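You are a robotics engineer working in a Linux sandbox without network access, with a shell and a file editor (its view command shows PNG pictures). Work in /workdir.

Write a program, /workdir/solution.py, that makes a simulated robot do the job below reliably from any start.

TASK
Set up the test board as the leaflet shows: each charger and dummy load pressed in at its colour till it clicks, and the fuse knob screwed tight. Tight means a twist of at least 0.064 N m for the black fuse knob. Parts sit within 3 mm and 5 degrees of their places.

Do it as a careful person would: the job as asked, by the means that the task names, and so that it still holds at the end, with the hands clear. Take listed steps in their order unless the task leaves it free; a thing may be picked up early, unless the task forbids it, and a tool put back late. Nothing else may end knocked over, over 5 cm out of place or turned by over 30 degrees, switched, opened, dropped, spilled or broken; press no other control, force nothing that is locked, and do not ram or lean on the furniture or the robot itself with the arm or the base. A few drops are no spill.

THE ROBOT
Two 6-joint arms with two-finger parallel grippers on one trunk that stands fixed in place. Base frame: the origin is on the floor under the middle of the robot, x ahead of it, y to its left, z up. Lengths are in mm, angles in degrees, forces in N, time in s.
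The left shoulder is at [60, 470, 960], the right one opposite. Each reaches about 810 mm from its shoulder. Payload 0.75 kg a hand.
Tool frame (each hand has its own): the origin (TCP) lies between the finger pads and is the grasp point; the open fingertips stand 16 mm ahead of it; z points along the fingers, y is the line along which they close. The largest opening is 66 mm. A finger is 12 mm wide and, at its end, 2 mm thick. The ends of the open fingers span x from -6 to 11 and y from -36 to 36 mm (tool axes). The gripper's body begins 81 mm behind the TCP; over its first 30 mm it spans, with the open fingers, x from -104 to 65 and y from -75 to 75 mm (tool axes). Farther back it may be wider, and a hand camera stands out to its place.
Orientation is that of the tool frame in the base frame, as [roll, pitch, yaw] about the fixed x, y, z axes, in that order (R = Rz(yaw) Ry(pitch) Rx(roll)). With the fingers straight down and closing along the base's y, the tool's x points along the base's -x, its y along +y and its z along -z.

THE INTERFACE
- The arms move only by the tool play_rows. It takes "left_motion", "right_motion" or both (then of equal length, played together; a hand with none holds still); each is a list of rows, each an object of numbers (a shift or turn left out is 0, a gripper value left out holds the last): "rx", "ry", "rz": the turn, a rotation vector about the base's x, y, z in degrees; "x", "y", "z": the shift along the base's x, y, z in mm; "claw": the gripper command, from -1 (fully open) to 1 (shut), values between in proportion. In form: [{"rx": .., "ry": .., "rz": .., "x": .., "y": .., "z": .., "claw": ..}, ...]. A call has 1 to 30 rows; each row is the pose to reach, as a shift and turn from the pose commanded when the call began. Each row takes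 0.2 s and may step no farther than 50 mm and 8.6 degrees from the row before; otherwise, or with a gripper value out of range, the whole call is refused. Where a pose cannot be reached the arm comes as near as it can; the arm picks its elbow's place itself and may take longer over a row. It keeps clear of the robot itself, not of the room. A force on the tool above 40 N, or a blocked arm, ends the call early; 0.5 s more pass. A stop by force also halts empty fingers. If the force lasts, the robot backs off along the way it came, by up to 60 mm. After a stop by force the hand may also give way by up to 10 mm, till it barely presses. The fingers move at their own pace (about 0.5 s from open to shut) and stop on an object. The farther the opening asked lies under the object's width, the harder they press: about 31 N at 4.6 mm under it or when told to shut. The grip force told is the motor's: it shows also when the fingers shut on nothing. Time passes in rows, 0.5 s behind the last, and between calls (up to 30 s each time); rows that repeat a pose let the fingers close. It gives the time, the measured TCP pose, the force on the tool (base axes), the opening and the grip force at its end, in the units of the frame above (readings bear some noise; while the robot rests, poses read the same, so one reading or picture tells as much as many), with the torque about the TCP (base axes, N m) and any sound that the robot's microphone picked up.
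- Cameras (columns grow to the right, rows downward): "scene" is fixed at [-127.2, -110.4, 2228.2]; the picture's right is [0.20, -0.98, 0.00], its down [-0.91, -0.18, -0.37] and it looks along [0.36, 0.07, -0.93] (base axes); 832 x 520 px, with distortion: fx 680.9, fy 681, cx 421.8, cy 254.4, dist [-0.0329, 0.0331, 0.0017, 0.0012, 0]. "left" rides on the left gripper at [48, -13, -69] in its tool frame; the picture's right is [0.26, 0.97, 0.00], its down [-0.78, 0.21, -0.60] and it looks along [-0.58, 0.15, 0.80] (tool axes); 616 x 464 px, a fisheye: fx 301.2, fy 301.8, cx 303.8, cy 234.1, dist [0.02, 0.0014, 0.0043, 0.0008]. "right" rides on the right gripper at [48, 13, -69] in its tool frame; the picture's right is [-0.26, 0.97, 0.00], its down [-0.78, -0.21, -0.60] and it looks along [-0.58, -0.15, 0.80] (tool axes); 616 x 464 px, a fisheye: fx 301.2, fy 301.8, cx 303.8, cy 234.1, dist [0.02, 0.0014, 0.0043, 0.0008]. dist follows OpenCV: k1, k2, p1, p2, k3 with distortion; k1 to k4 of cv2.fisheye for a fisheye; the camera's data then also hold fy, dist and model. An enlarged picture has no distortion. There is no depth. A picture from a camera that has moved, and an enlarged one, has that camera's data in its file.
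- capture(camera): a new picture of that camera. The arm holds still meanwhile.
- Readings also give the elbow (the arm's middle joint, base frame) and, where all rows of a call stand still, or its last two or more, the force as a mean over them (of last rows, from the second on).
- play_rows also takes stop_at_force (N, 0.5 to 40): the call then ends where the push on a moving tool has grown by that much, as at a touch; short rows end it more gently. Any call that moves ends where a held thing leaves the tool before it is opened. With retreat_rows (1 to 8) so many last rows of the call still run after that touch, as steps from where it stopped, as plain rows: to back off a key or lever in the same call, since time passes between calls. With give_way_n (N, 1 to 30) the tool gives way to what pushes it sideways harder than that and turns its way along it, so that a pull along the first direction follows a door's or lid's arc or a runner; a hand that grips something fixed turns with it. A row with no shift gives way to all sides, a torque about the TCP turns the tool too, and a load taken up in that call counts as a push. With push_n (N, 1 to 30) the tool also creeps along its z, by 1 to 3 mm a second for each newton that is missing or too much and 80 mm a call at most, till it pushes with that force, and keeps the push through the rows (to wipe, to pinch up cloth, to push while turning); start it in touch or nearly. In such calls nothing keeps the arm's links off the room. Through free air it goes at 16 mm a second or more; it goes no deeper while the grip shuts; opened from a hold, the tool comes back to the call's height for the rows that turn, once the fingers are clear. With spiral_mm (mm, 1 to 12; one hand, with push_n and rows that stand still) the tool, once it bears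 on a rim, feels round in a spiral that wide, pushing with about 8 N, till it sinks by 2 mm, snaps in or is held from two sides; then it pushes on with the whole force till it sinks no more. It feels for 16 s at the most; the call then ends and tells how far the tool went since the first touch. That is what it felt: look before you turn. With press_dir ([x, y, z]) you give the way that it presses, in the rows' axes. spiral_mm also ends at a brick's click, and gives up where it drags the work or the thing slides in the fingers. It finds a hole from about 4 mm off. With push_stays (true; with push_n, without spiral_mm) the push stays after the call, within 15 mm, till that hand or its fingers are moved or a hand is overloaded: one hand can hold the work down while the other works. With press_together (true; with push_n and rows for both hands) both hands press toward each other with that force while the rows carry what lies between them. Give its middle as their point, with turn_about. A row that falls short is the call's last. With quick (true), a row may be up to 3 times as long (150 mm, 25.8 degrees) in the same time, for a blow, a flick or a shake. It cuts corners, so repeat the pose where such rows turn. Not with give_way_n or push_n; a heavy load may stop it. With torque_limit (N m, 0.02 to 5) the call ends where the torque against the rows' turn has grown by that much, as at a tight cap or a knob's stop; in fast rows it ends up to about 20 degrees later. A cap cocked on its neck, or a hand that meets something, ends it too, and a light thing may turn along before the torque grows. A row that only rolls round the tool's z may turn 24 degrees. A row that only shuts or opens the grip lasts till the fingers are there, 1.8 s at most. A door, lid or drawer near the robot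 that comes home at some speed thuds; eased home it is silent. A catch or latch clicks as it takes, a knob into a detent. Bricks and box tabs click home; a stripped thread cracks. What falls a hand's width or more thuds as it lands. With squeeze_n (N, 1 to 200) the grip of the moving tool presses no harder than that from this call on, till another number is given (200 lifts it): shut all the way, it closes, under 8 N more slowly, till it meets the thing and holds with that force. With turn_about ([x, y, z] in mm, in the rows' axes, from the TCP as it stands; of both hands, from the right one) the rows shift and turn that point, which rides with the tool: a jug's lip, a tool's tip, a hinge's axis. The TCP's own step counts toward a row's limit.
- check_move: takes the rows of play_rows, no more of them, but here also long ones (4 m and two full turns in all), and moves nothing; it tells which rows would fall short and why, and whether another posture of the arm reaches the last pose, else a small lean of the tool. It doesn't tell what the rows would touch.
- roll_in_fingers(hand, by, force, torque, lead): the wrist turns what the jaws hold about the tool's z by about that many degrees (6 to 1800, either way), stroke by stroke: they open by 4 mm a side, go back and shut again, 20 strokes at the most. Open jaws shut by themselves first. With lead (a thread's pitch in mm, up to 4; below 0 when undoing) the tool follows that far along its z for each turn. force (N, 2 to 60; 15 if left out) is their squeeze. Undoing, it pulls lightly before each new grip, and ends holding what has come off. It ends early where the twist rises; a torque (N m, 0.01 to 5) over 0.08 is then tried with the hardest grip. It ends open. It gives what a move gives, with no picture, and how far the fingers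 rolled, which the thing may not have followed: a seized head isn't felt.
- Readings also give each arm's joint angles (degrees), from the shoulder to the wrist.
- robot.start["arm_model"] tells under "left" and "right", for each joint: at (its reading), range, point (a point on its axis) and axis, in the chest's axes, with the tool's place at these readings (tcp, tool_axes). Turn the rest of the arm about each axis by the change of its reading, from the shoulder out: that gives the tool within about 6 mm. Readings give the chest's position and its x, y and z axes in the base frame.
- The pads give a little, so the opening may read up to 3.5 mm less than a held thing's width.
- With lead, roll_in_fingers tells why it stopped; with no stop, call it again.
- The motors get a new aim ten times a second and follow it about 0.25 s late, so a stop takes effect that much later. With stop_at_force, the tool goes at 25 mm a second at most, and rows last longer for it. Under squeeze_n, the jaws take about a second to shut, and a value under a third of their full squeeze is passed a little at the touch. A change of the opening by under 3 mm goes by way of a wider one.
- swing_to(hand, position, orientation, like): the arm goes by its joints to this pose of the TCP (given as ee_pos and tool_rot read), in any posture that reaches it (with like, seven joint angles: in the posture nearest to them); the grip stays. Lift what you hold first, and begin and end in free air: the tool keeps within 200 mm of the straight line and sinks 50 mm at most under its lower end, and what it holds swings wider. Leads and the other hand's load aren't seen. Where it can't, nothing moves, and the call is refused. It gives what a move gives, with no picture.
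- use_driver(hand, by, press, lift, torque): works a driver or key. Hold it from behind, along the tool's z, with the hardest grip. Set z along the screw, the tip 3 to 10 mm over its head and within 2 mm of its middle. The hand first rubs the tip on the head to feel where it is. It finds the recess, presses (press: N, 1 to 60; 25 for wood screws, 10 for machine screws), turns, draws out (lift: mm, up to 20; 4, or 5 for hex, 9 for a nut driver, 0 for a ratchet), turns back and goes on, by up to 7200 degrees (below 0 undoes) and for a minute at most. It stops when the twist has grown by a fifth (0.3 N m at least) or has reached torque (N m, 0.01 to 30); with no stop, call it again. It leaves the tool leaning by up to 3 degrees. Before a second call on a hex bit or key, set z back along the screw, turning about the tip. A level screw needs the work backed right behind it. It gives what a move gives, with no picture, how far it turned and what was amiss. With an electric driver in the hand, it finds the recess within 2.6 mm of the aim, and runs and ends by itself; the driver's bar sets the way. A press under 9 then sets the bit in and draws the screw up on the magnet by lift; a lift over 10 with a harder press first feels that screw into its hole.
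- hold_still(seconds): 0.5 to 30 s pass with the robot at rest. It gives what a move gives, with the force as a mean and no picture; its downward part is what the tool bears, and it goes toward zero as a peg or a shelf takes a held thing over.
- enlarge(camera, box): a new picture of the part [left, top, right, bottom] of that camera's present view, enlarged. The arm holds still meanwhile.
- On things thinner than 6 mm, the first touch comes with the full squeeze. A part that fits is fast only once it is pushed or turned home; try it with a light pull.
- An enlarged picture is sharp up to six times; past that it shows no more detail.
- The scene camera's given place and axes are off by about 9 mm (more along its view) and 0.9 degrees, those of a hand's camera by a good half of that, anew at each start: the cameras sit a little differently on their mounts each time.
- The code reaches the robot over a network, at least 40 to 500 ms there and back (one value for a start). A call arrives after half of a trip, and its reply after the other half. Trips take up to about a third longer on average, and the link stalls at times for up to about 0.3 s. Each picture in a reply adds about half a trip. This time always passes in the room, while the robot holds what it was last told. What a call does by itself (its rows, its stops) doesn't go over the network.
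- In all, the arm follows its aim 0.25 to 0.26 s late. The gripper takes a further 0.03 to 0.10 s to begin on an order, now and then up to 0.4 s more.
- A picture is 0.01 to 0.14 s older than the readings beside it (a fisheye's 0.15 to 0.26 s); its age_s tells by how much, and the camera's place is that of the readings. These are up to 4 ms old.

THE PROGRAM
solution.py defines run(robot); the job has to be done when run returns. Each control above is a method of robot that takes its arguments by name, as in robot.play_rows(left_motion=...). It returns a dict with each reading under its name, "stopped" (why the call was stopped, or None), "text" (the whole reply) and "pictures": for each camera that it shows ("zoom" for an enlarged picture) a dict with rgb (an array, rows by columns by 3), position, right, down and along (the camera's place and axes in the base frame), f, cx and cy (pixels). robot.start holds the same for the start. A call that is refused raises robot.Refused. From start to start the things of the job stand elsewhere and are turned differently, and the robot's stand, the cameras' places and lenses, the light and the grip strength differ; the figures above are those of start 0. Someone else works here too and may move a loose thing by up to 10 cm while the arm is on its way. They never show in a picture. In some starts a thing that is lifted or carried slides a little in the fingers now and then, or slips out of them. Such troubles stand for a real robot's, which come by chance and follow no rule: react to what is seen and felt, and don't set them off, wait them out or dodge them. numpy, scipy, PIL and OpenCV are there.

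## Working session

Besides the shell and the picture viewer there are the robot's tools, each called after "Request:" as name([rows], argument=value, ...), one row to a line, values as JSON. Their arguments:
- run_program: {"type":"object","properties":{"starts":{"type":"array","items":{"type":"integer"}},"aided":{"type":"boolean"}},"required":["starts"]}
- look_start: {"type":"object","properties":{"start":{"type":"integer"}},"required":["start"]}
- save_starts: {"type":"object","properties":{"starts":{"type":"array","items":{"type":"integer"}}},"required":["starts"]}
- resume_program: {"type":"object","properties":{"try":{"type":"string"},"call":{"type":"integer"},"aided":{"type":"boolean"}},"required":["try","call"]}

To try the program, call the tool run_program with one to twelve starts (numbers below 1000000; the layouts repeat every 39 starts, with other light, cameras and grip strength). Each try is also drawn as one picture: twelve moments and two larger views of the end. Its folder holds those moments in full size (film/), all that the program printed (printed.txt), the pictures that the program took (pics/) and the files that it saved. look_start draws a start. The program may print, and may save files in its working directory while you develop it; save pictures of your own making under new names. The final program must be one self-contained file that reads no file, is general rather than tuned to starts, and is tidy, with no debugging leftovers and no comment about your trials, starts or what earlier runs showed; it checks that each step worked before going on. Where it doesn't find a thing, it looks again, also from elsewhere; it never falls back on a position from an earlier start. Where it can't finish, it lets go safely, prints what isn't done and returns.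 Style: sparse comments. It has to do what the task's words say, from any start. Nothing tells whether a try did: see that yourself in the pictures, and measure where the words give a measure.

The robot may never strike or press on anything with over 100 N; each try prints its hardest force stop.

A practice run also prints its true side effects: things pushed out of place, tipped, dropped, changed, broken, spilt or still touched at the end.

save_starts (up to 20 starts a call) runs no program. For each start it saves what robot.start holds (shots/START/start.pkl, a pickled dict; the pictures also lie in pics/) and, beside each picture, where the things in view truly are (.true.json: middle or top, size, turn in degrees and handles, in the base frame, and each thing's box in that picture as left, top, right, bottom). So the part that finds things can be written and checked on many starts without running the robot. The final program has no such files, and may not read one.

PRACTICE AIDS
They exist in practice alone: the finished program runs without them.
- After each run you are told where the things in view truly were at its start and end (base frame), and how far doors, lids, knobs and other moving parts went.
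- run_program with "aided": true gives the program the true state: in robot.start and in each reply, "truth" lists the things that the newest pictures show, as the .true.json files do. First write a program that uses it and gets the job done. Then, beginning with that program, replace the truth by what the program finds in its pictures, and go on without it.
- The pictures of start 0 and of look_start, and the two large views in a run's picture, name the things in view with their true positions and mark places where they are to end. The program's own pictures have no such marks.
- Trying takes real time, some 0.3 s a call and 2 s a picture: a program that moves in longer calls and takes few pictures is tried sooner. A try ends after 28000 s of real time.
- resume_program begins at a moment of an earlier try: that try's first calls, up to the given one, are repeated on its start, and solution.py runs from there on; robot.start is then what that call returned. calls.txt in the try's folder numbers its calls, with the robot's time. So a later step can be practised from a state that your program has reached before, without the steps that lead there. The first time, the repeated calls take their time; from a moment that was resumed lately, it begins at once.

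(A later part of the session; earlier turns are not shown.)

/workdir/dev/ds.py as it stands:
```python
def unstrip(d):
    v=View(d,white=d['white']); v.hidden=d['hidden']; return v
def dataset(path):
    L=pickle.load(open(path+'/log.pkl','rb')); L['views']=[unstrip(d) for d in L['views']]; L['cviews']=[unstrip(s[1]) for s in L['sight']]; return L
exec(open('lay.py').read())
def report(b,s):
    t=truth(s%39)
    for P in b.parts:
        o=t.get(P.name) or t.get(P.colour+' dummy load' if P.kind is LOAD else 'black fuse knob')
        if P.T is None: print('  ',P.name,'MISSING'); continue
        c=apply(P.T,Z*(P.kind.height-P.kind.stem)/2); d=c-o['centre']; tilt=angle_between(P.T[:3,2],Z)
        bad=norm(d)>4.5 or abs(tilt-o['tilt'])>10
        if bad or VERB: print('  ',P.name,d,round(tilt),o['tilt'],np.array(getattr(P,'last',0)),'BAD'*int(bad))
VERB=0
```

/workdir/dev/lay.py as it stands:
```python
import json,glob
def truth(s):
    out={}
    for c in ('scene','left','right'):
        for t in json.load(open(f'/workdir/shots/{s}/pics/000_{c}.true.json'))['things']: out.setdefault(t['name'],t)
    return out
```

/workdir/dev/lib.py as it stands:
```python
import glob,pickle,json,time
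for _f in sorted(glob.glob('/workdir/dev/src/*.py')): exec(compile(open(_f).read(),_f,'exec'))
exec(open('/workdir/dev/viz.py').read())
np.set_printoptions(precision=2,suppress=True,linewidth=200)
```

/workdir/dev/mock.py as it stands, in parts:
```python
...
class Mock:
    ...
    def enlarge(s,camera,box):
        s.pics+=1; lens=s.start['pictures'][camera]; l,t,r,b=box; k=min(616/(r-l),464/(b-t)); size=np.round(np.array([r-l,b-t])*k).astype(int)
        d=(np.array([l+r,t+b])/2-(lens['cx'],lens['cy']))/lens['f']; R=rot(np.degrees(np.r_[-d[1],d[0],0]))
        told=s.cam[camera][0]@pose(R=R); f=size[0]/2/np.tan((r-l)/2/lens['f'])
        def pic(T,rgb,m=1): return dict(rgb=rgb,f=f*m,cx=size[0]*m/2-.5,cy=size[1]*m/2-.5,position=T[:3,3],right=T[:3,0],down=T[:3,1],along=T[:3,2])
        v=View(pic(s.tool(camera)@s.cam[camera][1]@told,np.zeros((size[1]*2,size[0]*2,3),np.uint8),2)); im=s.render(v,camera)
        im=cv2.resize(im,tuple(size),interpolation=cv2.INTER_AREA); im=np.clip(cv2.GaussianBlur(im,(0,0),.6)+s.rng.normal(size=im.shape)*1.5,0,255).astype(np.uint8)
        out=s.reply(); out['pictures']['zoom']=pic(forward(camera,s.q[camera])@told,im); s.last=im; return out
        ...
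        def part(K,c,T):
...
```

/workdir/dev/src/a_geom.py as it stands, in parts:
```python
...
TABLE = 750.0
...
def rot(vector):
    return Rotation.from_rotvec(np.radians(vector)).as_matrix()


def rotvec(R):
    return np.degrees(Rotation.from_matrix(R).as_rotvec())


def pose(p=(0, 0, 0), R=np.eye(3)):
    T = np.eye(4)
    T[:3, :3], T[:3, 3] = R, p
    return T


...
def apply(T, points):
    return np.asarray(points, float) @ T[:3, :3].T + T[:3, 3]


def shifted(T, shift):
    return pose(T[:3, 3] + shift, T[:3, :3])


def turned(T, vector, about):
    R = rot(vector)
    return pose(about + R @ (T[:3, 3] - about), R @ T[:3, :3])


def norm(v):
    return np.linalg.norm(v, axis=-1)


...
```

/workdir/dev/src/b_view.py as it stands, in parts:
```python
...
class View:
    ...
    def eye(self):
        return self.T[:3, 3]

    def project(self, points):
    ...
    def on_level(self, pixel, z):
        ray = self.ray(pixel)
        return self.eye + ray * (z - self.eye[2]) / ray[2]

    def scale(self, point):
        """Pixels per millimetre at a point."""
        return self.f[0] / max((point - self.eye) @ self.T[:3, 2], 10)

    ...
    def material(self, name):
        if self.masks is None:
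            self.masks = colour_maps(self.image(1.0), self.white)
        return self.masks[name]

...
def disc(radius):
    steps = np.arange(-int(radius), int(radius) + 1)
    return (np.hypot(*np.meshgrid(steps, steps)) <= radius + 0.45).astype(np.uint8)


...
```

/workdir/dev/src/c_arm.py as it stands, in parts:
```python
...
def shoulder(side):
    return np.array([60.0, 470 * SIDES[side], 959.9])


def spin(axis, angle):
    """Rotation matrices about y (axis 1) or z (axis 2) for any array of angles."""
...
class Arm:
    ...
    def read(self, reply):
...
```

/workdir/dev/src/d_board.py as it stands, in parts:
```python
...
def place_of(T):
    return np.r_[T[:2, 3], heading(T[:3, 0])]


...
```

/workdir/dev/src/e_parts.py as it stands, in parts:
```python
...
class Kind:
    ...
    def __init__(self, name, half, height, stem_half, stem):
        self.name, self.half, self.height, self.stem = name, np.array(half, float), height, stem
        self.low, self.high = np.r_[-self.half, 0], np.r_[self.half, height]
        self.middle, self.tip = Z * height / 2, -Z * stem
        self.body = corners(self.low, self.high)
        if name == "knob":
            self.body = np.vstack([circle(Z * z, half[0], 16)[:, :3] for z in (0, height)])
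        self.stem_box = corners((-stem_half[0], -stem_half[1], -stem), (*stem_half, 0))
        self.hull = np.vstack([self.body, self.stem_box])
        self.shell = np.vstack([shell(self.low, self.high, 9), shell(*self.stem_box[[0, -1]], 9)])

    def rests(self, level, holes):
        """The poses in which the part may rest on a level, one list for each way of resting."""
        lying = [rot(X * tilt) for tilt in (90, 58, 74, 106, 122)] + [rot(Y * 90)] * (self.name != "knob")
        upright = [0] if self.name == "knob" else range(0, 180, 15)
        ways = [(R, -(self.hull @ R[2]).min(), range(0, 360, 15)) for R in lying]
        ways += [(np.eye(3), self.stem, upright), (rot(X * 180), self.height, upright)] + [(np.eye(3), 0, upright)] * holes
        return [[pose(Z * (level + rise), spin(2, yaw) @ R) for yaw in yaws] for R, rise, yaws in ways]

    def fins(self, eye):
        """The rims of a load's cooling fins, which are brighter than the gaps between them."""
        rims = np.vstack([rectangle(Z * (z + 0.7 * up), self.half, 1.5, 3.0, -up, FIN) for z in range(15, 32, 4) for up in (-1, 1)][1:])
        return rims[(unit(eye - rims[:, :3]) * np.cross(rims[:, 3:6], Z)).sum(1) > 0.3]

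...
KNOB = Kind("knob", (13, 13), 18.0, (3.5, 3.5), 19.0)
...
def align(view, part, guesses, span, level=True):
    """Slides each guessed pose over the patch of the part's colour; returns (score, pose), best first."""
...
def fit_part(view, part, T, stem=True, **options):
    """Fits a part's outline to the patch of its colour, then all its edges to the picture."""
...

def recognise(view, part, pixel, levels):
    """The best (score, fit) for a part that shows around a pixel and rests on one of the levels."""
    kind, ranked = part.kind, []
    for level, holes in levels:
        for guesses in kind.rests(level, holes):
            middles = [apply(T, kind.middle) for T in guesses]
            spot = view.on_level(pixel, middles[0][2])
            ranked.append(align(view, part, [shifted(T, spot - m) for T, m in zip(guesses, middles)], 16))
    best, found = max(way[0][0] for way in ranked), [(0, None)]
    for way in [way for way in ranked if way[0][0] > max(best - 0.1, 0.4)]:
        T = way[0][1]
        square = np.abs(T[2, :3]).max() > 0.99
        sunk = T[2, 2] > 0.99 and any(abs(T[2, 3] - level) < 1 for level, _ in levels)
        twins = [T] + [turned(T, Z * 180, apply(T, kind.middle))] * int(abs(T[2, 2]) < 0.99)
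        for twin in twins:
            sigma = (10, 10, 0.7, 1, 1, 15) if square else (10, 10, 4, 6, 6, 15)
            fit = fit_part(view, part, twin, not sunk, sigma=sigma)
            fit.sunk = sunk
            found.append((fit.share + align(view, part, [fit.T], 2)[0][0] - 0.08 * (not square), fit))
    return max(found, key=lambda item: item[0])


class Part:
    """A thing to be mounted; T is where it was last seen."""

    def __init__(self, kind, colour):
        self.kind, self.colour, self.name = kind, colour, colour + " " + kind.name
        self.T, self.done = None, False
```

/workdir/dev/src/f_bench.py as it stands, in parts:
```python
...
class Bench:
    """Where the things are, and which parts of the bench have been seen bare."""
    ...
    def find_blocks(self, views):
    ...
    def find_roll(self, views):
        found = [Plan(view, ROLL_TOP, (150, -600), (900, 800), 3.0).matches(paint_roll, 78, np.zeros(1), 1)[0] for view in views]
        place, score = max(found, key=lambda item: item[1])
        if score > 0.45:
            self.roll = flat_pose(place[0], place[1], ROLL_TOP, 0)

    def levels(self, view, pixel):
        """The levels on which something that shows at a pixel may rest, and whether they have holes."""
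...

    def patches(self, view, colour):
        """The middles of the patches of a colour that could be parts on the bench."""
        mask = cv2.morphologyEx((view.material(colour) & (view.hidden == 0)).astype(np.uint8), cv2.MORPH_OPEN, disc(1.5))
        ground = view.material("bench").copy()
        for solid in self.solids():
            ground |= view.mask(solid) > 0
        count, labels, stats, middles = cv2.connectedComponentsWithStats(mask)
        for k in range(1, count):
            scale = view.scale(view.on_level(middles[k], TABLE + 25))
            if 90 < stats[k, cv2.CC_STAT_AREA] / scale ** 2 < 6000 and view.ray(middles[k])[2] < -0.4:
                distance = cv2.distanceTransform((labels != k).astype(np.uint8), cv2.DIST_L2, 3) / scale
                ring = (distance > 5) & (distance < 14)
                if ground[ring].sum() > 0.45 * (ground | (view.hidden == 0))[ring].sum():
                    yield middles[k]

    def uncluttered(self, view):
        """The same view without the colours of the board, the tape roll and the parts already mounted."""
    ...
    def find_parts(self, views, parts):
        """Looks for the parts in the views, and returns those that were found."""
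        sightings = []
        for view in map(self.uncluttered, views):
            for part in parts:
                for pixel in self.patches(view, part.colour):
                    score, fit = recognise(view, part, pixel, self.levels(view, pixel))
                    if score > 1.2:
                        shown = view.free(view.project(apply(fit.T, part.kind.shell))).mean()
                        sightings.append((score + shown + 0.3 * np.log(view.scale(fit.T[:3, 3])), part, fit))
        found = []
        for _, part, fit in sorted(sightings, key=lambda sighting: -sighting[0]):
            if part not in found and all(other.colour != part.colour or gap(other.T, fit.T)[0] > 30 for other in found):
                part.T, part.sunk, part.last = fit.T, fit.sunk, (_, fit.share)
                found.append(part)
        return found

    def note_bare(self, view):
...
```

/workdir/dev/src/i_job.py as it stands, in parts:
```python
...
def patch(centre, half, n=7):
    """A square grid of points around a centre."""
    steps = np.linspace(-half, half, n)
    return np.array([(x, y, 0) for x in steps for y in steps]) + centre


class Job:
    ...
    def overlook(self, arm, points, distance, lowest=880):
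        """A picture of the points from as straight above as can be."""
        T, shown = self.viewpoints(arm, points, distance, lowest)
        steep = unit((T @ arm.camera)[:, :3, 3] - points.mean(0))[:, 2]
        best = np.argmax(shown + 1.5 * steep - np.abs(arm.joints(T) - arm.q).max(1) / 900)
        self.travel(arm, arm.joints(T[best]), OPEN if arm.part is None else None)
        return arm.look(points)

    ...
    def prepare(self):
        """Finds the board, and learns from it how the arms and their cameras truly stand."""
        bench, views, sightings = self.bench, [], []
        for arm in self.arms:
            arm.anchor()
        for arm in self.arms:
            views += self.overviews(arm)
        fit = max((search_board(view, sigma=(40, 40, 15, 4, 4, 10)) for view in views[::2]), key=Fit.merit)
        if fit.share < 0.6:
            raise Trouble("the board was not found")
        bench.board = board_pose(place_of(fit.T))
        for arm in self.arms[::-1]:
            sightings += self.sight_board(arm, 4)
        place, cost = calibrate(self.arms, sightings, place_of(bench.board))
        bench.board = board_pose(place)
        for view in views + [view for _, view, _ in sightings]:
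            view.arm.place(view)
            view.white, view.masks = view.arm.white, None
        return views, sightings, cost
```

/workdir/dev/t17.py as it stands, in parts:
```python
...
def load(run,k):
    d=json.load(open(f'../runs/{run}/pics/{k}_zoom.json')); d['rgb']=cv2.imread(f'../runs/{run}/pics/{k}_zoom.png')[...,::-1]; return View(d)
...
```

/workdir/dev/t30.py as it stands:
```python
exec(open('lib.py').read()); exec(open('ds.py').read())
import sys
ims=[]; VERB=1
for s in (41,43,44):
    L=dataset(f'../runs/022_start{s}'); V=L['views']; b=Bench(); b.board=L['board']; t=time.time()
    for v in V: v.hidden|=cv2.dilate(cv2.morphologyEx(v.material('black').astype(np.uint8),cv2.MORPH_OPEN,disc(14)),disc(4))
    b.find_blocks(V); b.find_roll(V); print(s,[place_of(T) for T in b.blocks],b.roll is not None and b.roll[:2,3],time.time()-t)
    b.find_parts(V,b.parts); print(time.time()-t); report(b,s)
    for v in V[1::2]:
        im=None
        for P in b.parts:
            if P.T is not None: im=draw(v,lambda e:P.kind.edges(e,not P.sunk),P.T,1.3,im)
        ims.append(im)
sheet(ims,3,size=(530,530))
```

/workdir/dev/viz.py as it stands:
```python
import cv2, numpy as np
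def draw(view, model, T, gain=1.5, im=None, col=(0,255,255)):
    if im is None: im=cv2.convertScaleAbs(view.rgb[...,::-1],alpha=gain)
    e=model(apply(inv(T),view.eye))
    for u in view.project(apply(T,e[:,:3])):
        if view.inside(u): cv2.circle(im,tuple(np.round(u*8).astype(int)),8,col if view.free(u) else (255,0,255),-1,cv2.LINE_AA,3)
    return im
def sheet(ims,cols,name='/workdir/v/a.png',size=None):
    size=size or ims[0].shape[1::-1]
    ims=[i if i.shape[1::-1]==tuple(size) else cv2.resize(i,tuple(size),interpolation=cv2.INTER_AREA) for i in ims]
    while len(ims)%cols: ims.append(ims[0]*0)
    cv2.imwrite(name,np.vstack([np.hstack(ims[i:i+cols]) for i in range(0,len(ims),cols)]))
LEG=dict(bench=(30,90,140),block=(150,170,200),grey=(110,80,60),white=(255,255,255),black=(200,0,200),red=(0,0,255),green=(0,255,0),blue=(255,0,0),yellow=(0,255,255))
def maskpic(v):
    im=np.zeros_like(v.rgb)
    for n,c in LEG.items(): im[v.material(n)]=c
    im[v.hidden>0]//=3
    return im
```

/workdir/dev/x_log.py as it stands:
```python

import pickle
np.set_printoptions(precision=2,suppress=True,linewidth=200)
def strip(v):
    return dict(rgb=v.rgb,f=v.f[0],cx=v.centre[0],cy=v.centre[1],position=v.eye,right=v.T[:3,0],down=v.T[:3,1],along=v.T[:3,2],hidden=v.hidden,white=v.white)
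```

View /workdir/v/a.png

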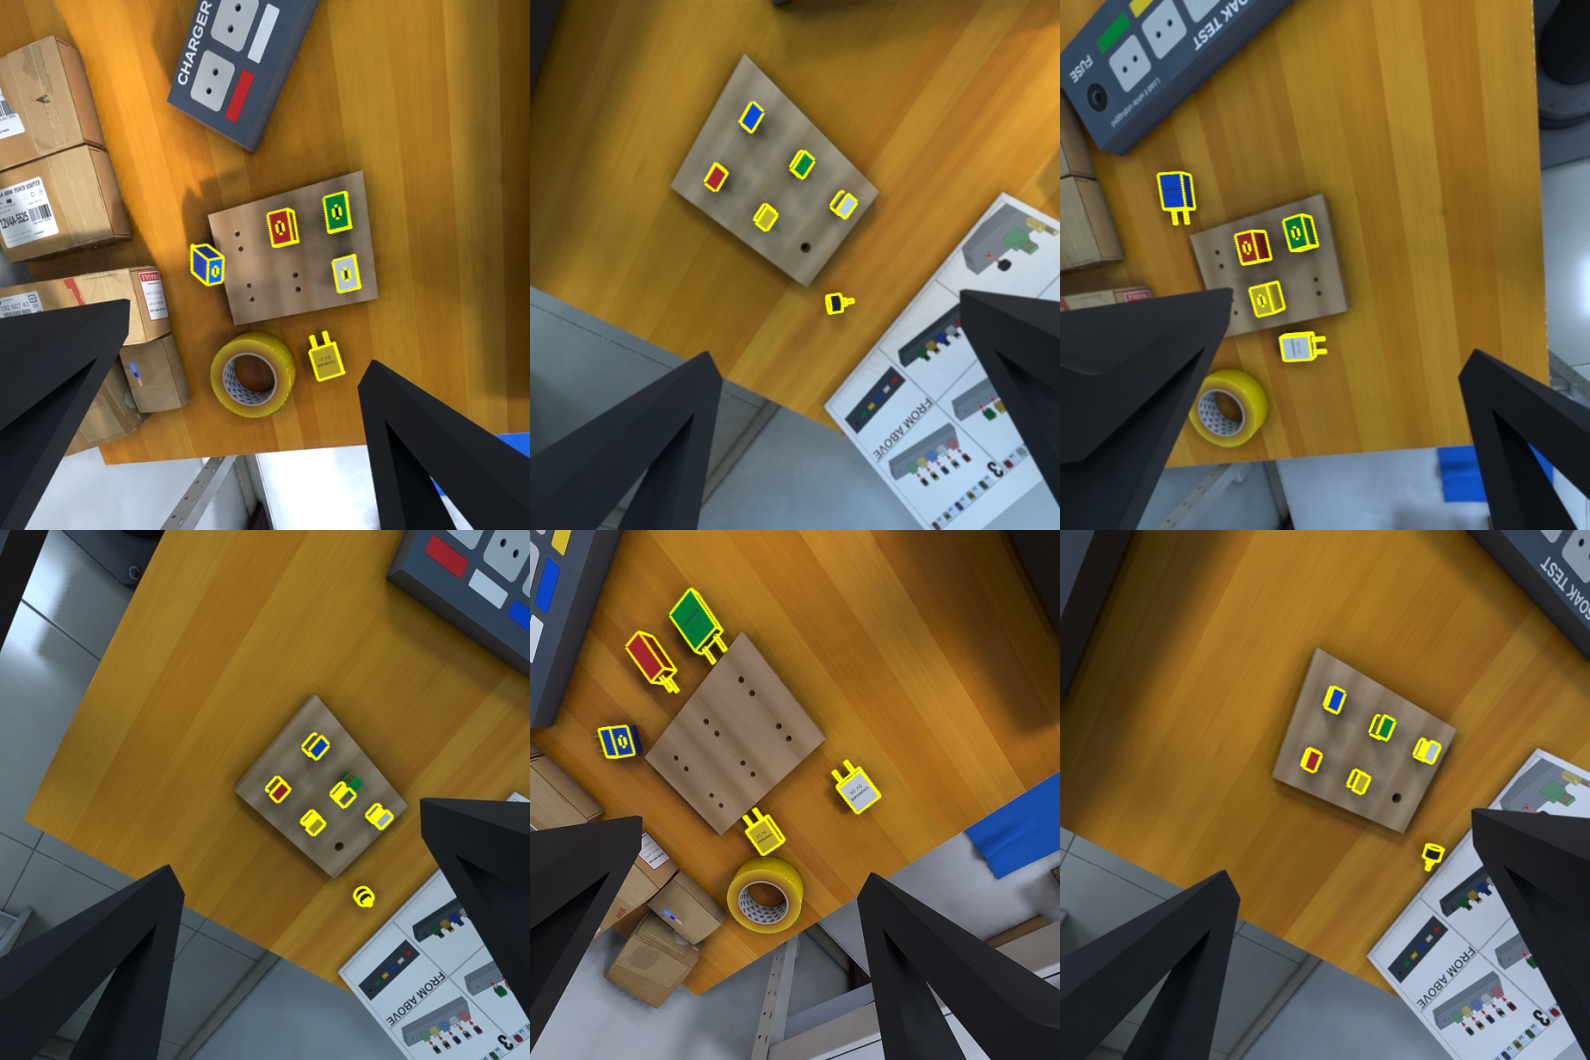

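```bash
cd /workdir/dev; python3 - <<'E'
s=open('src/e_parts.py').read()
a=s.index('    def rests(self'); b=s.index('    def fins(self')
s=s[:a]+'''    def rests(self, level, holes, leaning):
        """The ways of resting on a level, each as (how likely it is, its poses)."""
        upright, lying = [0] if self.name == "knob" else range(0, 180, 15), range(0, 360, 15)
        ways = [(0, rot(X * 90), lying), (-0.04, rot(X * 180), upright), (0.04 if self.name == "knob" else -0.04, np.eye(3), upright)]
        ways += [(-0.01, rot(Y * 90), lying)] * (self.name != "knob") + [(-0.1, rot(X * tilt), lying) for tilt in (58, 74, 115) if leaning]
        ways = [(odds - 0.05 * holes, -(self.hull @ R[2]).min(), R, yaws) for odds, R, yaws in ways] + [(0.06, 0, np.eye(3), upright)] * holes
        return [(odds, [pose(Z * (level + rise), spin(2, yaw) @ R) for yaw in yaws]) for odds, rise, R, yaws in ways]

'''+s[b:]
a=s.index('def recognise('); b=s.index('class Part:')
s=s[:a]+'''def recognise(view, part, pixel, levels):
    """The best (score, fit) for a part that shows around a pixel and rests on one of the levels."""
    kind, ways = part.kind, []
    close = view.scale(view.on_level(pixel, TABLE)) > 1.6
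    for level, holes in levels:
        for odds, guesses in kind.rests(level, holes, close):
            middles = [apply(T, kind.middle) for T in guesses]
            spot = view.on_level(pixel, middles[0][2])
            score, T = align(view, part, [shifted(T, spot - m) for T, m in zip(guesses, middles)], 16)[0]
            ways.append((score + odds, odds, T, abs(T[2, 3] - level) < 1))
    ways.sort(key=lambda way: -way[0])
    found = [(0, None)]
    for score, odds, T, sunk in ways[:5 if close else 1]:
        if score > max(ways[0][0] - 0.22, 0.5):
            sigma = (10, 10, 0.7, 1, 1, 15) if np.abs(T[2, :3]).max() > 0.99 else (10, 10, 4, 6, 6, 15)
            for twin in [T] + [turned(T, Z * 180, apply(T, kind.middle))] * int(abs(T[2, 2]) < 0.1):
                fit = fit_part(view, part, twin, not sunk, sigma=sigma)
                fit.sunk, fit.close = sunk, close
                found.append((fit.share + align(view, part, [fit.T], 2)[0][0] + odds, fit))
    return max(found, key=lambda item: item[0])


'''+s[b:]
s=s.replace("        self.T, self.done = None, False","        self.T, self.sunk, self.done = None, False, False")
s=s.replace('''        self.stem_box = corners''','''        self.areas = {"charger": (450, 6000), "load": (130, 1500), "knob": (250, 1400)}[name]
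        self.stem_box = corners''')
open('src/e_parts.py','w').write(s)

s=open('src/f_bench.py').read()
s=s.replace('''    def patches(self, view, colour):
        """The middles of the patches of a colour that could be parts on the bench."""
        mask = cv2.morphologyEx((view.material(colour) & (view.hidden == 0)).astype(np.uint8), cv2.MORPH_OPEN, disc(1.5))
''','''    def patches(self, view, part):
        """The middles of the patches of colour that could be this part."""
        mask = (view.material(part.colour) & (view.hidden == 0)).astype(np.uint8)
        mask = cv2.morphologyEx(mask, cv2.MORPH_OPEN, disc(max(1, 1.3 * view.scale(view.on_level(view.centre, TABLE)))))
''')
s=s.replace("if 90 < stats[k, cv2.CC_STAT_AREA] / scale ** 2 < 6000 and","if part.kind.areas[0] < stats[k, cv2.CC_STAT_AREA] / scale ** 2 < part.kind.areas[1] and")
s=s.replace("self.patches(view, part.colour)","self.patches(view, part)")
open('src/f_bench.py','w').write(s)

s=open('src/i_job.py').read()
s=s.replace('''        return views, sightings, cost
''','''        bench.find_blocks(views)
        bench.find_roll(views)
        bench.find_parts(views, bench.parts)
        for view in views + [view for _, view, _ in sightings]:
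            bench.note_bare(view)
        return views, sightings, cost

    def nearest(self, point):
        return min(self.arms, key=lambda arm: norm(point - shoulder(arm.side)))

    def inspect(self, part):
        """A close look at how a part rests."""
        middle = apply(part.T, part.kind.middle)
        view = self.overlook(self.nearest(middle), patch(middle, 50), (200, 320), 900)
        return view, self.bench.find_parts([view], [part])
''')
open('src/i_job.py','w').write(s)
E
python3 t30.py | grep -v "^   .*\] $" | awk '{ if ($0 ~ /BAD/) print substr($0,1,70); else print }' | head -50
cat > e17.py <<'E'
def run(robot):
    job=Job(robot); views,S,cost=job.prepare(); b=job.bench
    print(place_of(b.board),round(cost,1),len(S),[p.name for p in b.parts if p.T is None])
    L=dict(views=[strip(v) for v in views],sight=[(a.side,strip(v),v.q,v.told,s) for a,v,s in S],board=b.board,cal=[(a.offset,a.mount,a.white) for a in job.arms],close=[])
    for p in sorted(b.parts,key=lambda p:0 if p.T is None else p.T[1,3]):
        if p.T is not None and (not p.sunk or p.kind is KNOB or p.colour=='white'):
            try: v,f=job.inspect(p); L['close'].append((p.name,strip(v)))
            except Trouble as e: print(p.name,e)
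    pickle.dump(L,open('log.pkl','wb'))
E
./build.sh "x_log.py e17.py"; sed -i 's/size=np.round(np.array(\[r-l,b-t\])\*k).astype(int)/size=np.array([616,616]); l,r=(l+r)\/2-max(r-l,b-t)\/2,(l+r)\/2+max(r-l,b-t)\/2/' mock.py; python3 - <<'E'
import json,glob
for f in sorted(glob.glob('/workdir/runs/022_start44/pics/*zoom.json'))[:6]:
    d=json.load(open(f)); print({k:d[k] for k in d if k not in('position','right','down','along')})
E
grep -n enlarge ../runs/022_start44/calls.txt | head -3
```

```text
41 [array([ 421.13, -276.93,   87.68]), array([461.93, 349.2 ,  90.03])] [552. 501.] 2.3032939434051514
16.918551921844482
   blue charger [-15.62   9.52  16.3 ] 0 56 [2.2  0.61] BAD
   black knob [13.49 -0.59 -6.  ] 90 0 [2.16 0.5 ] BAD
43 [array([604.5 , 335.56,  90.57]), array([ 543.16, -297.69,   84.06])] [732. 528.] 2.0273239612579346
14.373275756835938
   red charger [ 5.72 -7.93  1.17] 1 0 [2.85 0.95] BAD
   white charger [ 5.14 -5.06  0.12] 90 90 [2.6 0.9] BAD
   blue charger [ 3.44 -8.34  6.61] 87 90 [2.36 0.65] BAD
   yellow charger [ 6.32 -7.62  1.2 ] 1 0 [2.81 0.97] BAD
   green charger [ 3.76 -6.68  0.86] 0 0 [2.84 0.96] BAD
   red load [-2.73 -7.43 -0.55] 1 0 [2.72 1.  ] BAD
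   white load [-2.34 -8.8  -0.54] 1 0 [2.59 0.73] BAD
   blue load [-1.87 -7.97 -0.52] 0 0 [2.45 0.89] BAD
   yellow load [-2.79 -8.08 -0.55] 1 0 [2.59 0.76] BAD
   green load [-2.29 -8.66 -0.61] 0 0 [2.62 0.77] BAD
   black knob [  6.95 -21.33  -5.98] 90 0 [2.22 0.63] BAD
44 [array([514.61, 345.44,  89.5 ]), array([ 477.29, -244.97,  102.31])] [636. 540.] 2.0698702335357666
13.659202098846436
   white charger [ 5.63 -4.    0.07] 90 90 [2.77 0.96] BAD
   yellow charger [ 5.49 -4.87 -0.09] 90 90 [2.7  0.87] BAD
   green charger [ 3.56 -2.81 -0.6 ] 92 90 [2.74 0.88] BAD
   black knob [ 10.39 -11.14  -6.  ] 90 0 [2.16 0.5 ] BAD
1191 ../solution.py
{'f': 391.8, 'cx': 284.8, 'cy': 423.9, 'age_s': 0.191}
{'f': 391.0, 'cx': 275.9, 'cy': 424.5, 'age_s': 0.188}
{'f': 392.1, 'cx': 367.0, 'cy': 429.2, 'age_s': 0.204}
{'f': 428.3, 'cx': 333.0, 'cy': 447.1, 'age_s': 0.222}
{'f': 354.1, 'cx': 269.2, 'cy': 402.3, 'age_s': 0.196}
{'f': 361.9, 'cx': 153.6, 'cy': 433.5, 'age_s': 0.217}
5:5 10.3 s enlarge
7:7 13.4 s enlarge
11:11 26.6 s enlarge
```

Request:
run_program(starts=[54,41,74,47,58])

```text
start 54: the program ran to its end; ended at 155 s after 43 calls; force stops 0; side effects: none; picture: runs/023_start54/film.png
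truly, at the start (base frame, mm): test board middle [547.0, 21.0, 772.0], turned 25.0 degrees; red charger middle [540.0, 148.0, 762.0], turned 135.0 degrees; red dummy load middle [478.0, -374.0, 792.0], turned -98.0 degrees; white charger middle [494.0, 451.0, 762.0], turned -89.0 degrees; white dummy load middle [618.0, -324.0, 792.0], turned -98.0 degrees; blue charger middle [707.0, 241.0, 762.0], turned 120.0 degrees; blue dummy load middle [487.0, -306.0, 792.0], turned -98.0 degrees; yellow charger middle [658.0, 403.0, 762.0], turned -100.0 degrees; yellow dummy load middle [544.0, -382.0, 792.0], turned -98.0 degrees; green charger middle [494.0, 266.0, 788.0], turned -90.0 degrees; green dummy load middle [552.0, -315.0, 792.0], turned -98.0 degrees; black fuse knob middle [729.0, -360.0, 763.0], turned 65.0 degrees; charger block middle [560.0, 300.0, 763.0], turned -90.0 degrees; load block middle [548.0, -349.0, 763.0], turned -98.0 degrees; free end of the full spare tape roll middle [374.0, 689.0, 984.0], turned to 0.0 degrees (shut -10.0, open 178.0); packing tape roll middle [644.0, 509.0, 774.0], turned -96.0 degrees
truly, at the end (base frame, mm): test board middle [547.0, 21.0, 772.0], turned 25.0 degrees; red charger middle [540.0, 148.0, 762.0], turned 135.0 degrees; red dummy load middle [478.0, -374.0, 792.0], turned -98.0 degrees; white charger middle [494.0, 451.0, 762.0], turned -89.0 degrees; white dummy load middle [618.0, -324.0, 792.0], turned -98.0 degrees; blue charger middle [707.0, 241.0, 762.0], turned 120.0 degrees; blue dummy load middle [487.0, -306.0, 792.0], turned -98.0 degrees; yellow charger middle [658.0, 403.0, 762.0], turned -100.0 degrees; yellow dummy load middle [544.0, -382.0, 792.0], turned -98.0 degrees; green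 charger middle [494.0, 266.0, 788.0], turned -90.0 degrees; green dummy load middle [552.0, -315.0, 792.0], turned -98.0 degrees; black fuse knob middle [729.0, -360.0, 763.0], turned 65.0 degrees; packing tape roll middle [644.0, 509.0, 774.0], turned -96.0 degrees; charger block middle [560.0, 300.0, 763.0], turned -90.0 degrees; free end of the full spare tape roll middle [374.0, 689.0, 984.0], turned to 0.0 degrees (shut -10.0, open 178.0); full spare tape roll middle [360.0, 750.0, 984.0], turned -90.0 degrees
truly, parts that move: free end of the full spare tape roll turns from -10 (shut) to 178 (open) degrees: 0 at the start, 0 to 0 on the way, 0 at the end; gashed adapter box lid turns from 0 (shut) to 170 (open) degrees: -0 at the start, -0 to -0 on the way, -0 at the end; flat adapter box lid turns from 0 (shut) to 170 (open) degrees: -0 at the start, -0 to -0 on the way, -0 at the end; long box lid turns from 0 (shut) to 170 (open) degrees: -0 at the start, -0 to -0 on the way, -0 at the end; small flat box lid turns from 0 (shut) to 170 (open) degrees: -0 at the start, -0 to -0 on the way, -0 at the end
[539.76  25.19  25.12] 57.9 7 ['black knob']

start 41: the program ran to its end; ended at 158 s after 42 calls; force stops 0; side effects: none; picture: runs/023_start41/film.png
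truly, at the start (base frame, mm): test board middle [405.0, 38.0, 772.0], turned -131.0 degrees; red charger middle [460.0, 316.0, 788.0], turned -90.0 degrees; red dummy load middle [352.0, -306.0, 792.0], turned -92.0 degrees; white charger middle [394.0, 384.0, 788.0], turned -90.0 degrees; white dummy load middle [486.0, -243.0, 792.0], turned -92.0 degrees; blue charger middle [583.0, 329.0, 772.0], turned -115.0 degrees; blue dummy load middle [354.0, -238.0, 792.0], turned -92.0 degrees; yellow charger middle [442.0, 491.0, 762.0], turned 8.0 degrees; yellow dummy load middle [417.0, -308.0, 792.0], turned -92.0 degrees; green charger middle [394.0, 316.0, 788.0], turned -90.0 degrees; green dummy load middle [420.0, -240.0, 792.0], turned -92.0 degrees; black fuse knob middle [565.0, -347.0, 769.0], turned 133.0 degrees; load block middle [419.0, -274.0, 763.0], turned -92.0 degrees; charger block middle [460.0, 350.0, 763.0], turned -90.0 degrees; packing tape roll middle [550.0, 503.0, 774.0], turned -88.0 degrees
truly, at the end (base frame, mm): test board middle [405.0, 38.0, 772.0], turned -131.0 degrees; red charger middle [460.0, 316.0, 788.0], turned -90.0 degrees; red dummy load middle [352.0, -306.0, 792.0], turned -92.0 degrees; white charger middle [394.0, 384.0, 788.0], turned -90.0 degrees; white dummy load middle [486.0, -243.0, 792.0], turned -92.0 degrees; blue charger middle [583.0, 329.0, 772.0], turned -115.0 degrees; blue dummy load middle [354.0, -238.0, 792.0], turned -92.0 degrees; yellow charger middle [442.0, 491.0, 762.0], turned 8.0 degrees; yellow dummy load middle [417.0, -308.0, 792.0], turned -92.0 degrees; green charger middle [394.0, 316.0, 788.0], turned -90.0 degrees; green dummy load middle [420.0, -240.0, 792.0], turned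 -92.0 degrees; black fuse knob middle [565.0, -347.0, 769.0], turned 133.0 degrees; packing tape roll middle [550.0, 503.0, 774.0], turned -88.0 degrees; charger block middle [460.0, 350.0, 763.0], turned -90.0 degrees; small flat box lid middle [713.0, 480.0, 784.0], turned to -0.0 degrees (shut 0.0, open 170.0); free end of the full spare tape roll middle [274.0, 739.0, 984.0], turned to 0.0 degrees (shut -10.0, open 178.0)
truly, parts that move: free end of the full spare tape roll turns from -10 (shut) to 178 (open) degrees: 0 at the start, 0 to 0 on the way, 0 at the end; twelve volt two amp adapter box lid turns from 0 (shut) to 170 (open) degrees: -0 at the start, -0 to -0 on the way, -0 at the end; flat adapter box lid turns from 0 (shut) to 170 (open) degrees: -0 at the start, -0 to -0 on the way, -0 at the end; small flat box lid turns from 0 (shut) to 170 (open) degrees: -0 at the start, -0 to -0 on the way, -0 at the end
[ 409.77   36.18 -130.51] 14.9 7 ['blue charger', 'black knob']

start 74: the program ran to its end; ended at 155 s after 42 calls; force stops 0; side effects: none; picture: runs/023_start74/film.png
truly, at the start (base frame, mm): test board middle [406.0, -8.0, 772.0], turned 145.0 degrees; red charger middle [460.0, 266.0, 788.0], turned -90.0 degrees; red dummy load middle [351.0, -311.0, 792.0], turned -124.0 degrees; white charger middle [418.0, 444.0, 762.0], turned 117.0 degrees; white dummy load middle [498.0, -329.0, 792.0], turned -124.0 degrees; blue charger middle [554.0, 205.0, 781.0], turned -144.0 degrees; blue dummy load middle [389.0, -255.0, 792.0], turned -124.0 degrees; yellow charger middle [460.0, 334.0, 788.0], turned -90.0 degrees; yellow dummy load middle [405.0, -348.0, 792.0], turned -124.0 degrees; green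 charger middle [394.0, 266.0, 788.0], turned -90.0 degrees; green dummy load middle [444.0, -292.0, 792.0], turned -124.0 degrees; black fuse knob middle [577.0, -297.0, 769.0], turned 1.0 degrees; charger block middle [460.0, 300.0, 763.0], turned -90.0 degrees; load block middle [424.0, -320.0, 763.0], turned -124.0 degrees
truly, at the end (base frame, mm): test board middle [406.0, -8.0, 772.0], turned 145.0 degrees; red charger middle [460.0, 266.0, 788.0], turned -90.0 degrees; red dummy load middle [351.0, -311.0, 792.0], turned -124.0 degrees; white charger middle [418.0, 444.0, 762.0], turned 117.0 degrees; white dummy load middle [498.0, -329.0, 792.0], turned -124.0 degrees; blue charger middle [554.0, 205.0, 781.0], turned -144.0 degrees; blue dummy load middle [389.0, -255.0, 792.0], turned -124.0 degrees; yellow charger middle [460.0, 334.0, 788.0], turned -90.0 degrees; yellow dummy load middle [405.0, -348.0, 792.0], turned -124.0 degrees; green charger middle [394.0, 266.0, 788.0], turned -90.0 degrees; green dummy load middle [444.0, -292.0, 792.0], turned -124.0 degrees; black fuse knob middle [577.0, -297.0, 769.0], turned 1.0 degrees; packing tape roll middle [566.0, 473.0, 774.0], turned -107.0 degrees; charger block middle [460.0, 300.0, 763.0], turned -90.0 degrees; free end of the full spare tape roll middle [274.0, 689.0, 984.0], turned to 0.0 degrees (shut -10.0, open 178.0); small flat box lid middle [713.0, 430.0, 784.0], turned to -0.0 degrees (shut 0.0, open 170.0)
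truly, parts that move: free end of the full spare tape roll turns from -10 (shut) to 178 (open) degrees: 0 at the start, 0 to 0 on the way, 0 at the end; free end of the part-used amber tape roll turns from -10 (shut) to 178 (open) degrees: 0 at the start, 0 to 0 on the way, 0 at the end; twelve volt two amp adapter box lid turns from 0 (shut) to 170 (open) degrees: -0 at the start, -0 to -0 on the way, -0 at the end; flat adapter box lid turns from 0 (shut) to 170 (open) degrees: -0 at the start, -0 to -0 on the way, -0 at the end; long box lid turns from 0 (shut) to 170 (open) degrees: -0 at the start, -0 to -0 on the way, -0 at the end; small flat box lid turns from 0 (shut) to 170 (open) degrees: -0 at the start, -0 to -0 on the way, -0 at the end
[399.08  -6.78 145.2 ] 31.2 7 []

start 47: the program ran to its end; ended at 180 s after 47 calls; force stops 0; side effects: none; picture: runs/023_start47/film.png
truly, at the start (base frame, mm): test board middle [414.0, 79.0, 772.0], turned -28.0 degrees; red charger middle [459.0, 267.0, 762.0], turned 154.0 degrees; red dummy load middle [341.0, -231.0, 792.0], turned -94.0 degrees; white charger middle [394.0, 434.0, 788.0], turned -90.0 degrees; white dummy load middle [477.0, -172.0, 792.0], turned -94.0 degrees; blue charger middle [601.0, 363.0, 762.0], turned 23.0 degrees; blue dummy load middle [345.0, -163.0, 792.0], turned -94.0 degrees; yellow charger middle [374.0, 541.0, 762.0], turned 42.0 degrees; yellow dummy load middle [407.0, -236.0, 792.0], turned -94.0 degrees; green charger middle [394.0, 366.0, 788.0], turned -90.0 degrees; green dummy load middle [411.0, -168.0, 792.0], turned -94.0 degrees; black fuse knob middle [586.0, -128.0, 769.0], turned 18.0 degrees; charger block middle [460.0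, 400.0, 763.0], turned -90.0 degrees; load block middle [409.0, -202.0, 763.0], turned -94.0 degrees; packing tape roll middle [551.0, 586.0, 774.0], turned -87.0 degrees
truly, at the end (base frame, mm): test board middle [414.0, 79.0, 772.0], turned -28.0 degrees; red charger middle [459.0, 267.0, 762.0], turned 154.0 degrees; red dummy load middle [341.0, -231.0, 792.0], turned -94.0 degrees; white charger middle [394.0, 434.0, 788.0], turned -90.0 degrees; white dummy load middle [477.0, -172.0, 792.0], turned -94.0 degrees; blue charger middle [601.0, 363.0, 762.0], turned 23.0 degrees; blue dummy load middle [345.0, -163.0, 792.0], turned -94.0 degrees; yellow charger middle [374.0, 541.0, 762.0], turned 42.0 degrees; yellow dummy load middle [407.0, -236.0, 792.0], turned -94.0 degrees; green charger middle [394.0, 366.0, 788.0], turned -90.0 degrees; green dummy load middle [411.0, -168.0, 792.0], turned -94.0 degrees; black fuse knob middle [586.0, -128.0, 769.0], turned 18.0 degrees; charger block middle [460.0, 400.0, 763.0], turned -90.0 degrees; packing tape roll middle [551.0, 586.0, 774.0], turned -87.0 degrees; small flat box lid middle [713.0, 531.0, 784.0], turned to -0.0 degrees (shut 0.0, open 170.0); small flat box middle [717.0, 531.0, 767.0], turned -90.0 degrees
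truly, parts that move: gashed adapter box lid turns from 0 (shut) to 170 (open) degrees: -0 at the start, -0 to -0 on the way, -0 at the end; flat adapter box lid turns from 0 (shut) to 170 (open) degrees: -0 at the start, -0 to -0 on the way, -0 at the end; long box lid turns from 0 (shut) to 170 (open) degrees: -0 at the start, -0 to -0 on the way, -0 at the end; small flat box lid turns from 0 (shut) to 170 (open) degrees: -0 at the start, -0 to -0 on the way, -0 at the end
[415.67  76.48 -28.01] 23.1 7 ['yellow charger']

start 58: the program ran to its end; ended at 166 s after 46 calls; force stops 0; side effects: none; picture: runs/023_start58/film.png
truly, at the start (base frame, mm): test board middle [448.0, 23.0, 772.0], turned 178.0 degrees; red charger middle [444.0, 239.0, 762.0], turned 17.0 degrees; red dummy load middle [360.0, -261.0, 792.0], turned -113.0 degrees; white charger middle [382.0, 404.0, 788.0], turned -90.0 degrees; white dummy load middle [508.0, -250.0, 792.0], turned -113.0 degrees; blue charger middle [622.0, 170.0, 762.0], turned 14.0 degrees; blue dummy load middle [386.0, -199.0, 792.0], turned -113.0 degrees; yellow charger middle [448.0, 404.0, 788.0], turned -90.0 degrees; yellow dummy load middle [421.0, -287.0, 792.0], turned -113.0 degrees; green charger middle [367.0, 182.0, 762.0], turned -15.0 degrees; green dummy load middle [447.0, -224.0, 792.0], turned -113.0 degrees; black fuse knob middle [602.0, -225.0, 769.0], turned 109.0 degrees; load block middle [434.0, -256.0, 763.0], turned -113.0 degrees; charger block middle [448.0, 370.0, 763.0], turned -90.0 degrees; packing tape roll middle [564.0, 567.0, 774.0], turned -85.0 degrees
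truly, at the end (base frame, mm): test board middle [448.0, 23.0, 772.0], turned 178.0 degrees; red charger middle [444.0, 239.0, 762.0], turned 17.0 degrees; red dummy load middle [360.0, -261.0, 792.0], turned -113.0 degrees; white charger middle [382.0, 404.0, 788.0], turned -90.0 degrees; white dummy load middle [508.0, -250.0, 792.0], turned -113.0 degrees; blue charger middle [622.0, 170.0, 762.0], turned 14.0 degrees; blue dummy load middle [386.0, -199.0, 792.0], turned -113.0 degrees; yellow charger middle [448.0, 404.0, 788.0], turned -90.0 degrees; yellow dummy load middle [421.0, -287.0, 792.0], turned -113.0 degrees; green charger middle [367.0, 182.0, 762.0], turned -15.0 degrees; green dummy load middle [447.0, -224.0, 792.0], turned -113.0 degrees; black fuse knob middle [602.0, -225.0, 769.0], turned 109.0 degrees; charger block middle [448.0, 370.0, 763.0], turned -90.0 degrees; packing tape roll middle [564.0, 567.0, 774.0], turned -85.0 degrees; free end of the full spare tape roll middle [274.0, 740.0, 984.0], turned to 0.0 degrees (shut -10.0, open 178.0); small flat box lid middle [713.0, 481.0, 784.0], turned to -0.0 degrees (shut 0.0, open 170.0)
truly, parts that move: free end of the full spare tape roll turns from -10 (shut) to 178 (open) degrees: 0 at the start, 0 to 0 on the way, 0 at the end; gashed adapter box lid turns from 0 (shut) to 170 (open) degrees: -0 at the start, -0 to -0 on the way, -0 at the end; flat adapter box lid turns from 0 (shut) to 170 (open) degrees: -0 at the start, -0 to -0 on the way, -0 at the end; long box lid turns from 0 (shut) to 170 (open) degrees: -0 at the start, -0 to -0 on the way, -0 at the end; small flat box lid turns from 0 (shut) to 170 (open) degrees: -0 at the start, -0 to -0 on the way, -0 at the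 end
[446.15  16.82 178.24] 95.8 8 []
```

```bash
cd /workdir/dev; cat > t31.py <<'E'
exec(open('lib.py').read()); exec(open('ds.py').read())
import sys
ims=[]; VERB=1
for s,name in ((54,'black knob'),(41,'blue charger'),(41,'black knob'),(47,'yellow charger')):
    L=dataset(f'../runs/023_start{s}'); V=L['views']; b=Bench(); b.board=L['board']
    b.find_blocks(V); b.find_roll(V); P=[p for p in b.parts if p.name==name][0]; t=truth(s%39); c=np.array(t[name.replace('black','black fuse')]['centre'],float)
    print(s,name,b.roll is not None and b.roll[:2,3])
    for v in V[:2] if c[1]>0 else V[2:]:
        u=b.uncluttered(v); p=v.project(c)
        for px in b.patches(u,P):
            sc,f=recognise(u,P,px,b.levels(u,px)); print('   ',px,p,sc,f and f.share)
        M=np.array([[3,0,150-3*p[0]],[0,3,150-3*p[1]]]); ims+=[cv2.warpAffine(i,M,(300,300)) for i in (cv2.convertScaleAbs(v.rgb[...,::-1],alpha=1.3),maskpic(u))]
sheet(ims,4)
for s in (54,58):
    L=dataset(f'../runs/023_start{s}')
    for (side,d,q,told,seen),v in zip(L['sight'],L['cviews']):
        F=v.T@seen; print(side,q,F[:3,3]-L['board'][:3,3],rotvec(F[:3,:3]@L['board'][:3,:3].T))
    print([(c[0],c[1][:3,3]) for c in L['cal']])
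E
python3 t31.py
```

```text
54 black knob [633. 510.]
    [342.03 540.51] [342.87 535.34] 0 None
    [457.06 364.07] [454.72 358.54] 0 None
41 blue charger [549. 501.]
    [283.   415.81] [277.39 412.53] 0 None
    [232.28 264.03] [227.67 255.46] 1.082161664476442 0.4975124378109453
41 black knob [549. 501.]
    [355.37 281.19] [351.98 274.03] 1.193074935560773 0.40764331210191085
47 yellow charger [555. 582.]
right [  37.74   40.07   43.1     8.3    70.59 -146.07] [ 0.1   0.53 -0.23] [-0.13 -0.   -0.08]
right [ 58.92  19.33  87.48 -37.1   49.91 -44.94] [-0.47 -0.33  0.61] [-0.32 -0.43  0.1 ]
right [32.   22.48 76.42 33.29 59.48 36.48] [0.19 0.38 0.72] [-0.28  0.15 -0.21]
right [ 59.48  28.37  78.15 -28.92  43.32 124.41] [ 0.09 -0.29 -1.27] [ 0.05 -0.3  -0.04]
left [ -62.3    39.27   50.54   30.4    77.75 -156.82] [ 0.2  -0.06 -0.29] [ 0.29 -0.19  0.09]
left [-40.92  41.56  31.66  -1.53 100.65  11.63] [-0.07 -0.16 -0.08] [ 0.38 -0.06 -0.1 ]
left [-24.59  21.45  76.54 -22.29  55.57 159.39] [-0.11  0.04  0.59] [-0.01 -0.03  0.29]
[(array([-0.85, -0.33,  0.57,  2.59,  1.66,  3.85]), array([ 0.01, -1.51,  4.29])), (array([ 0.22, -0.11, -0.28,  0.62,  1.59,  3.45]), array([-0.63,  2.15, -4.97]))]
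right [  25.92   24.93   78.32   33.33   60.93 -140.94] [-0.38 -0.69 -0.15] [0.83 0.   0.26]
right [ 75.83  48.17  39.89 -37.93  88.78 -23.75] [0.26 0.11 0.07] [ 0.39  0.79 -0.04]
right [33.27 25.47 71.86 35.37 68.73 53.37] [ 0.   -0.62 -0.22] [0.58 0.1  0.2 ]
right [ 60.12   9.84 100.77 -23.41  35.2  159.68] [0.08 0.59 0.08] [0.28 0.53 0.01]
left [ -68.16    8.59  103.62   34.48   40.61 -136.71] [ 0.09 -0.3   0.51] [-0.51  0.31 -0.06]
left [-45.91  44.54  33.64 -10.57  94.71 -71.5 ] [-0.26  0.14  0.1 ] [ 0.03 -0.02 -0.03]
left [-36.17   0.41 116.41 -34.65  38.94  16.23] [ 0.37  0.24 -0.48] [-0.24  0.01 -0.06]
left [-35.58  38.75  38.12 -10.26  86.95 158.35] [-0.18  0.28 -0.16] [-0.06  0.25 -0.13]
[(array([-0.43, -0.25,  0.19, -0.5 , -0.58, -6.82]), array([-6.1 , -3.83, -0.41])), (array([-0.03,  0.28,  0.43, -2.98,  1.23,  2.4 ]), array([-4.27,  1.67, -7.5 ]))]
```

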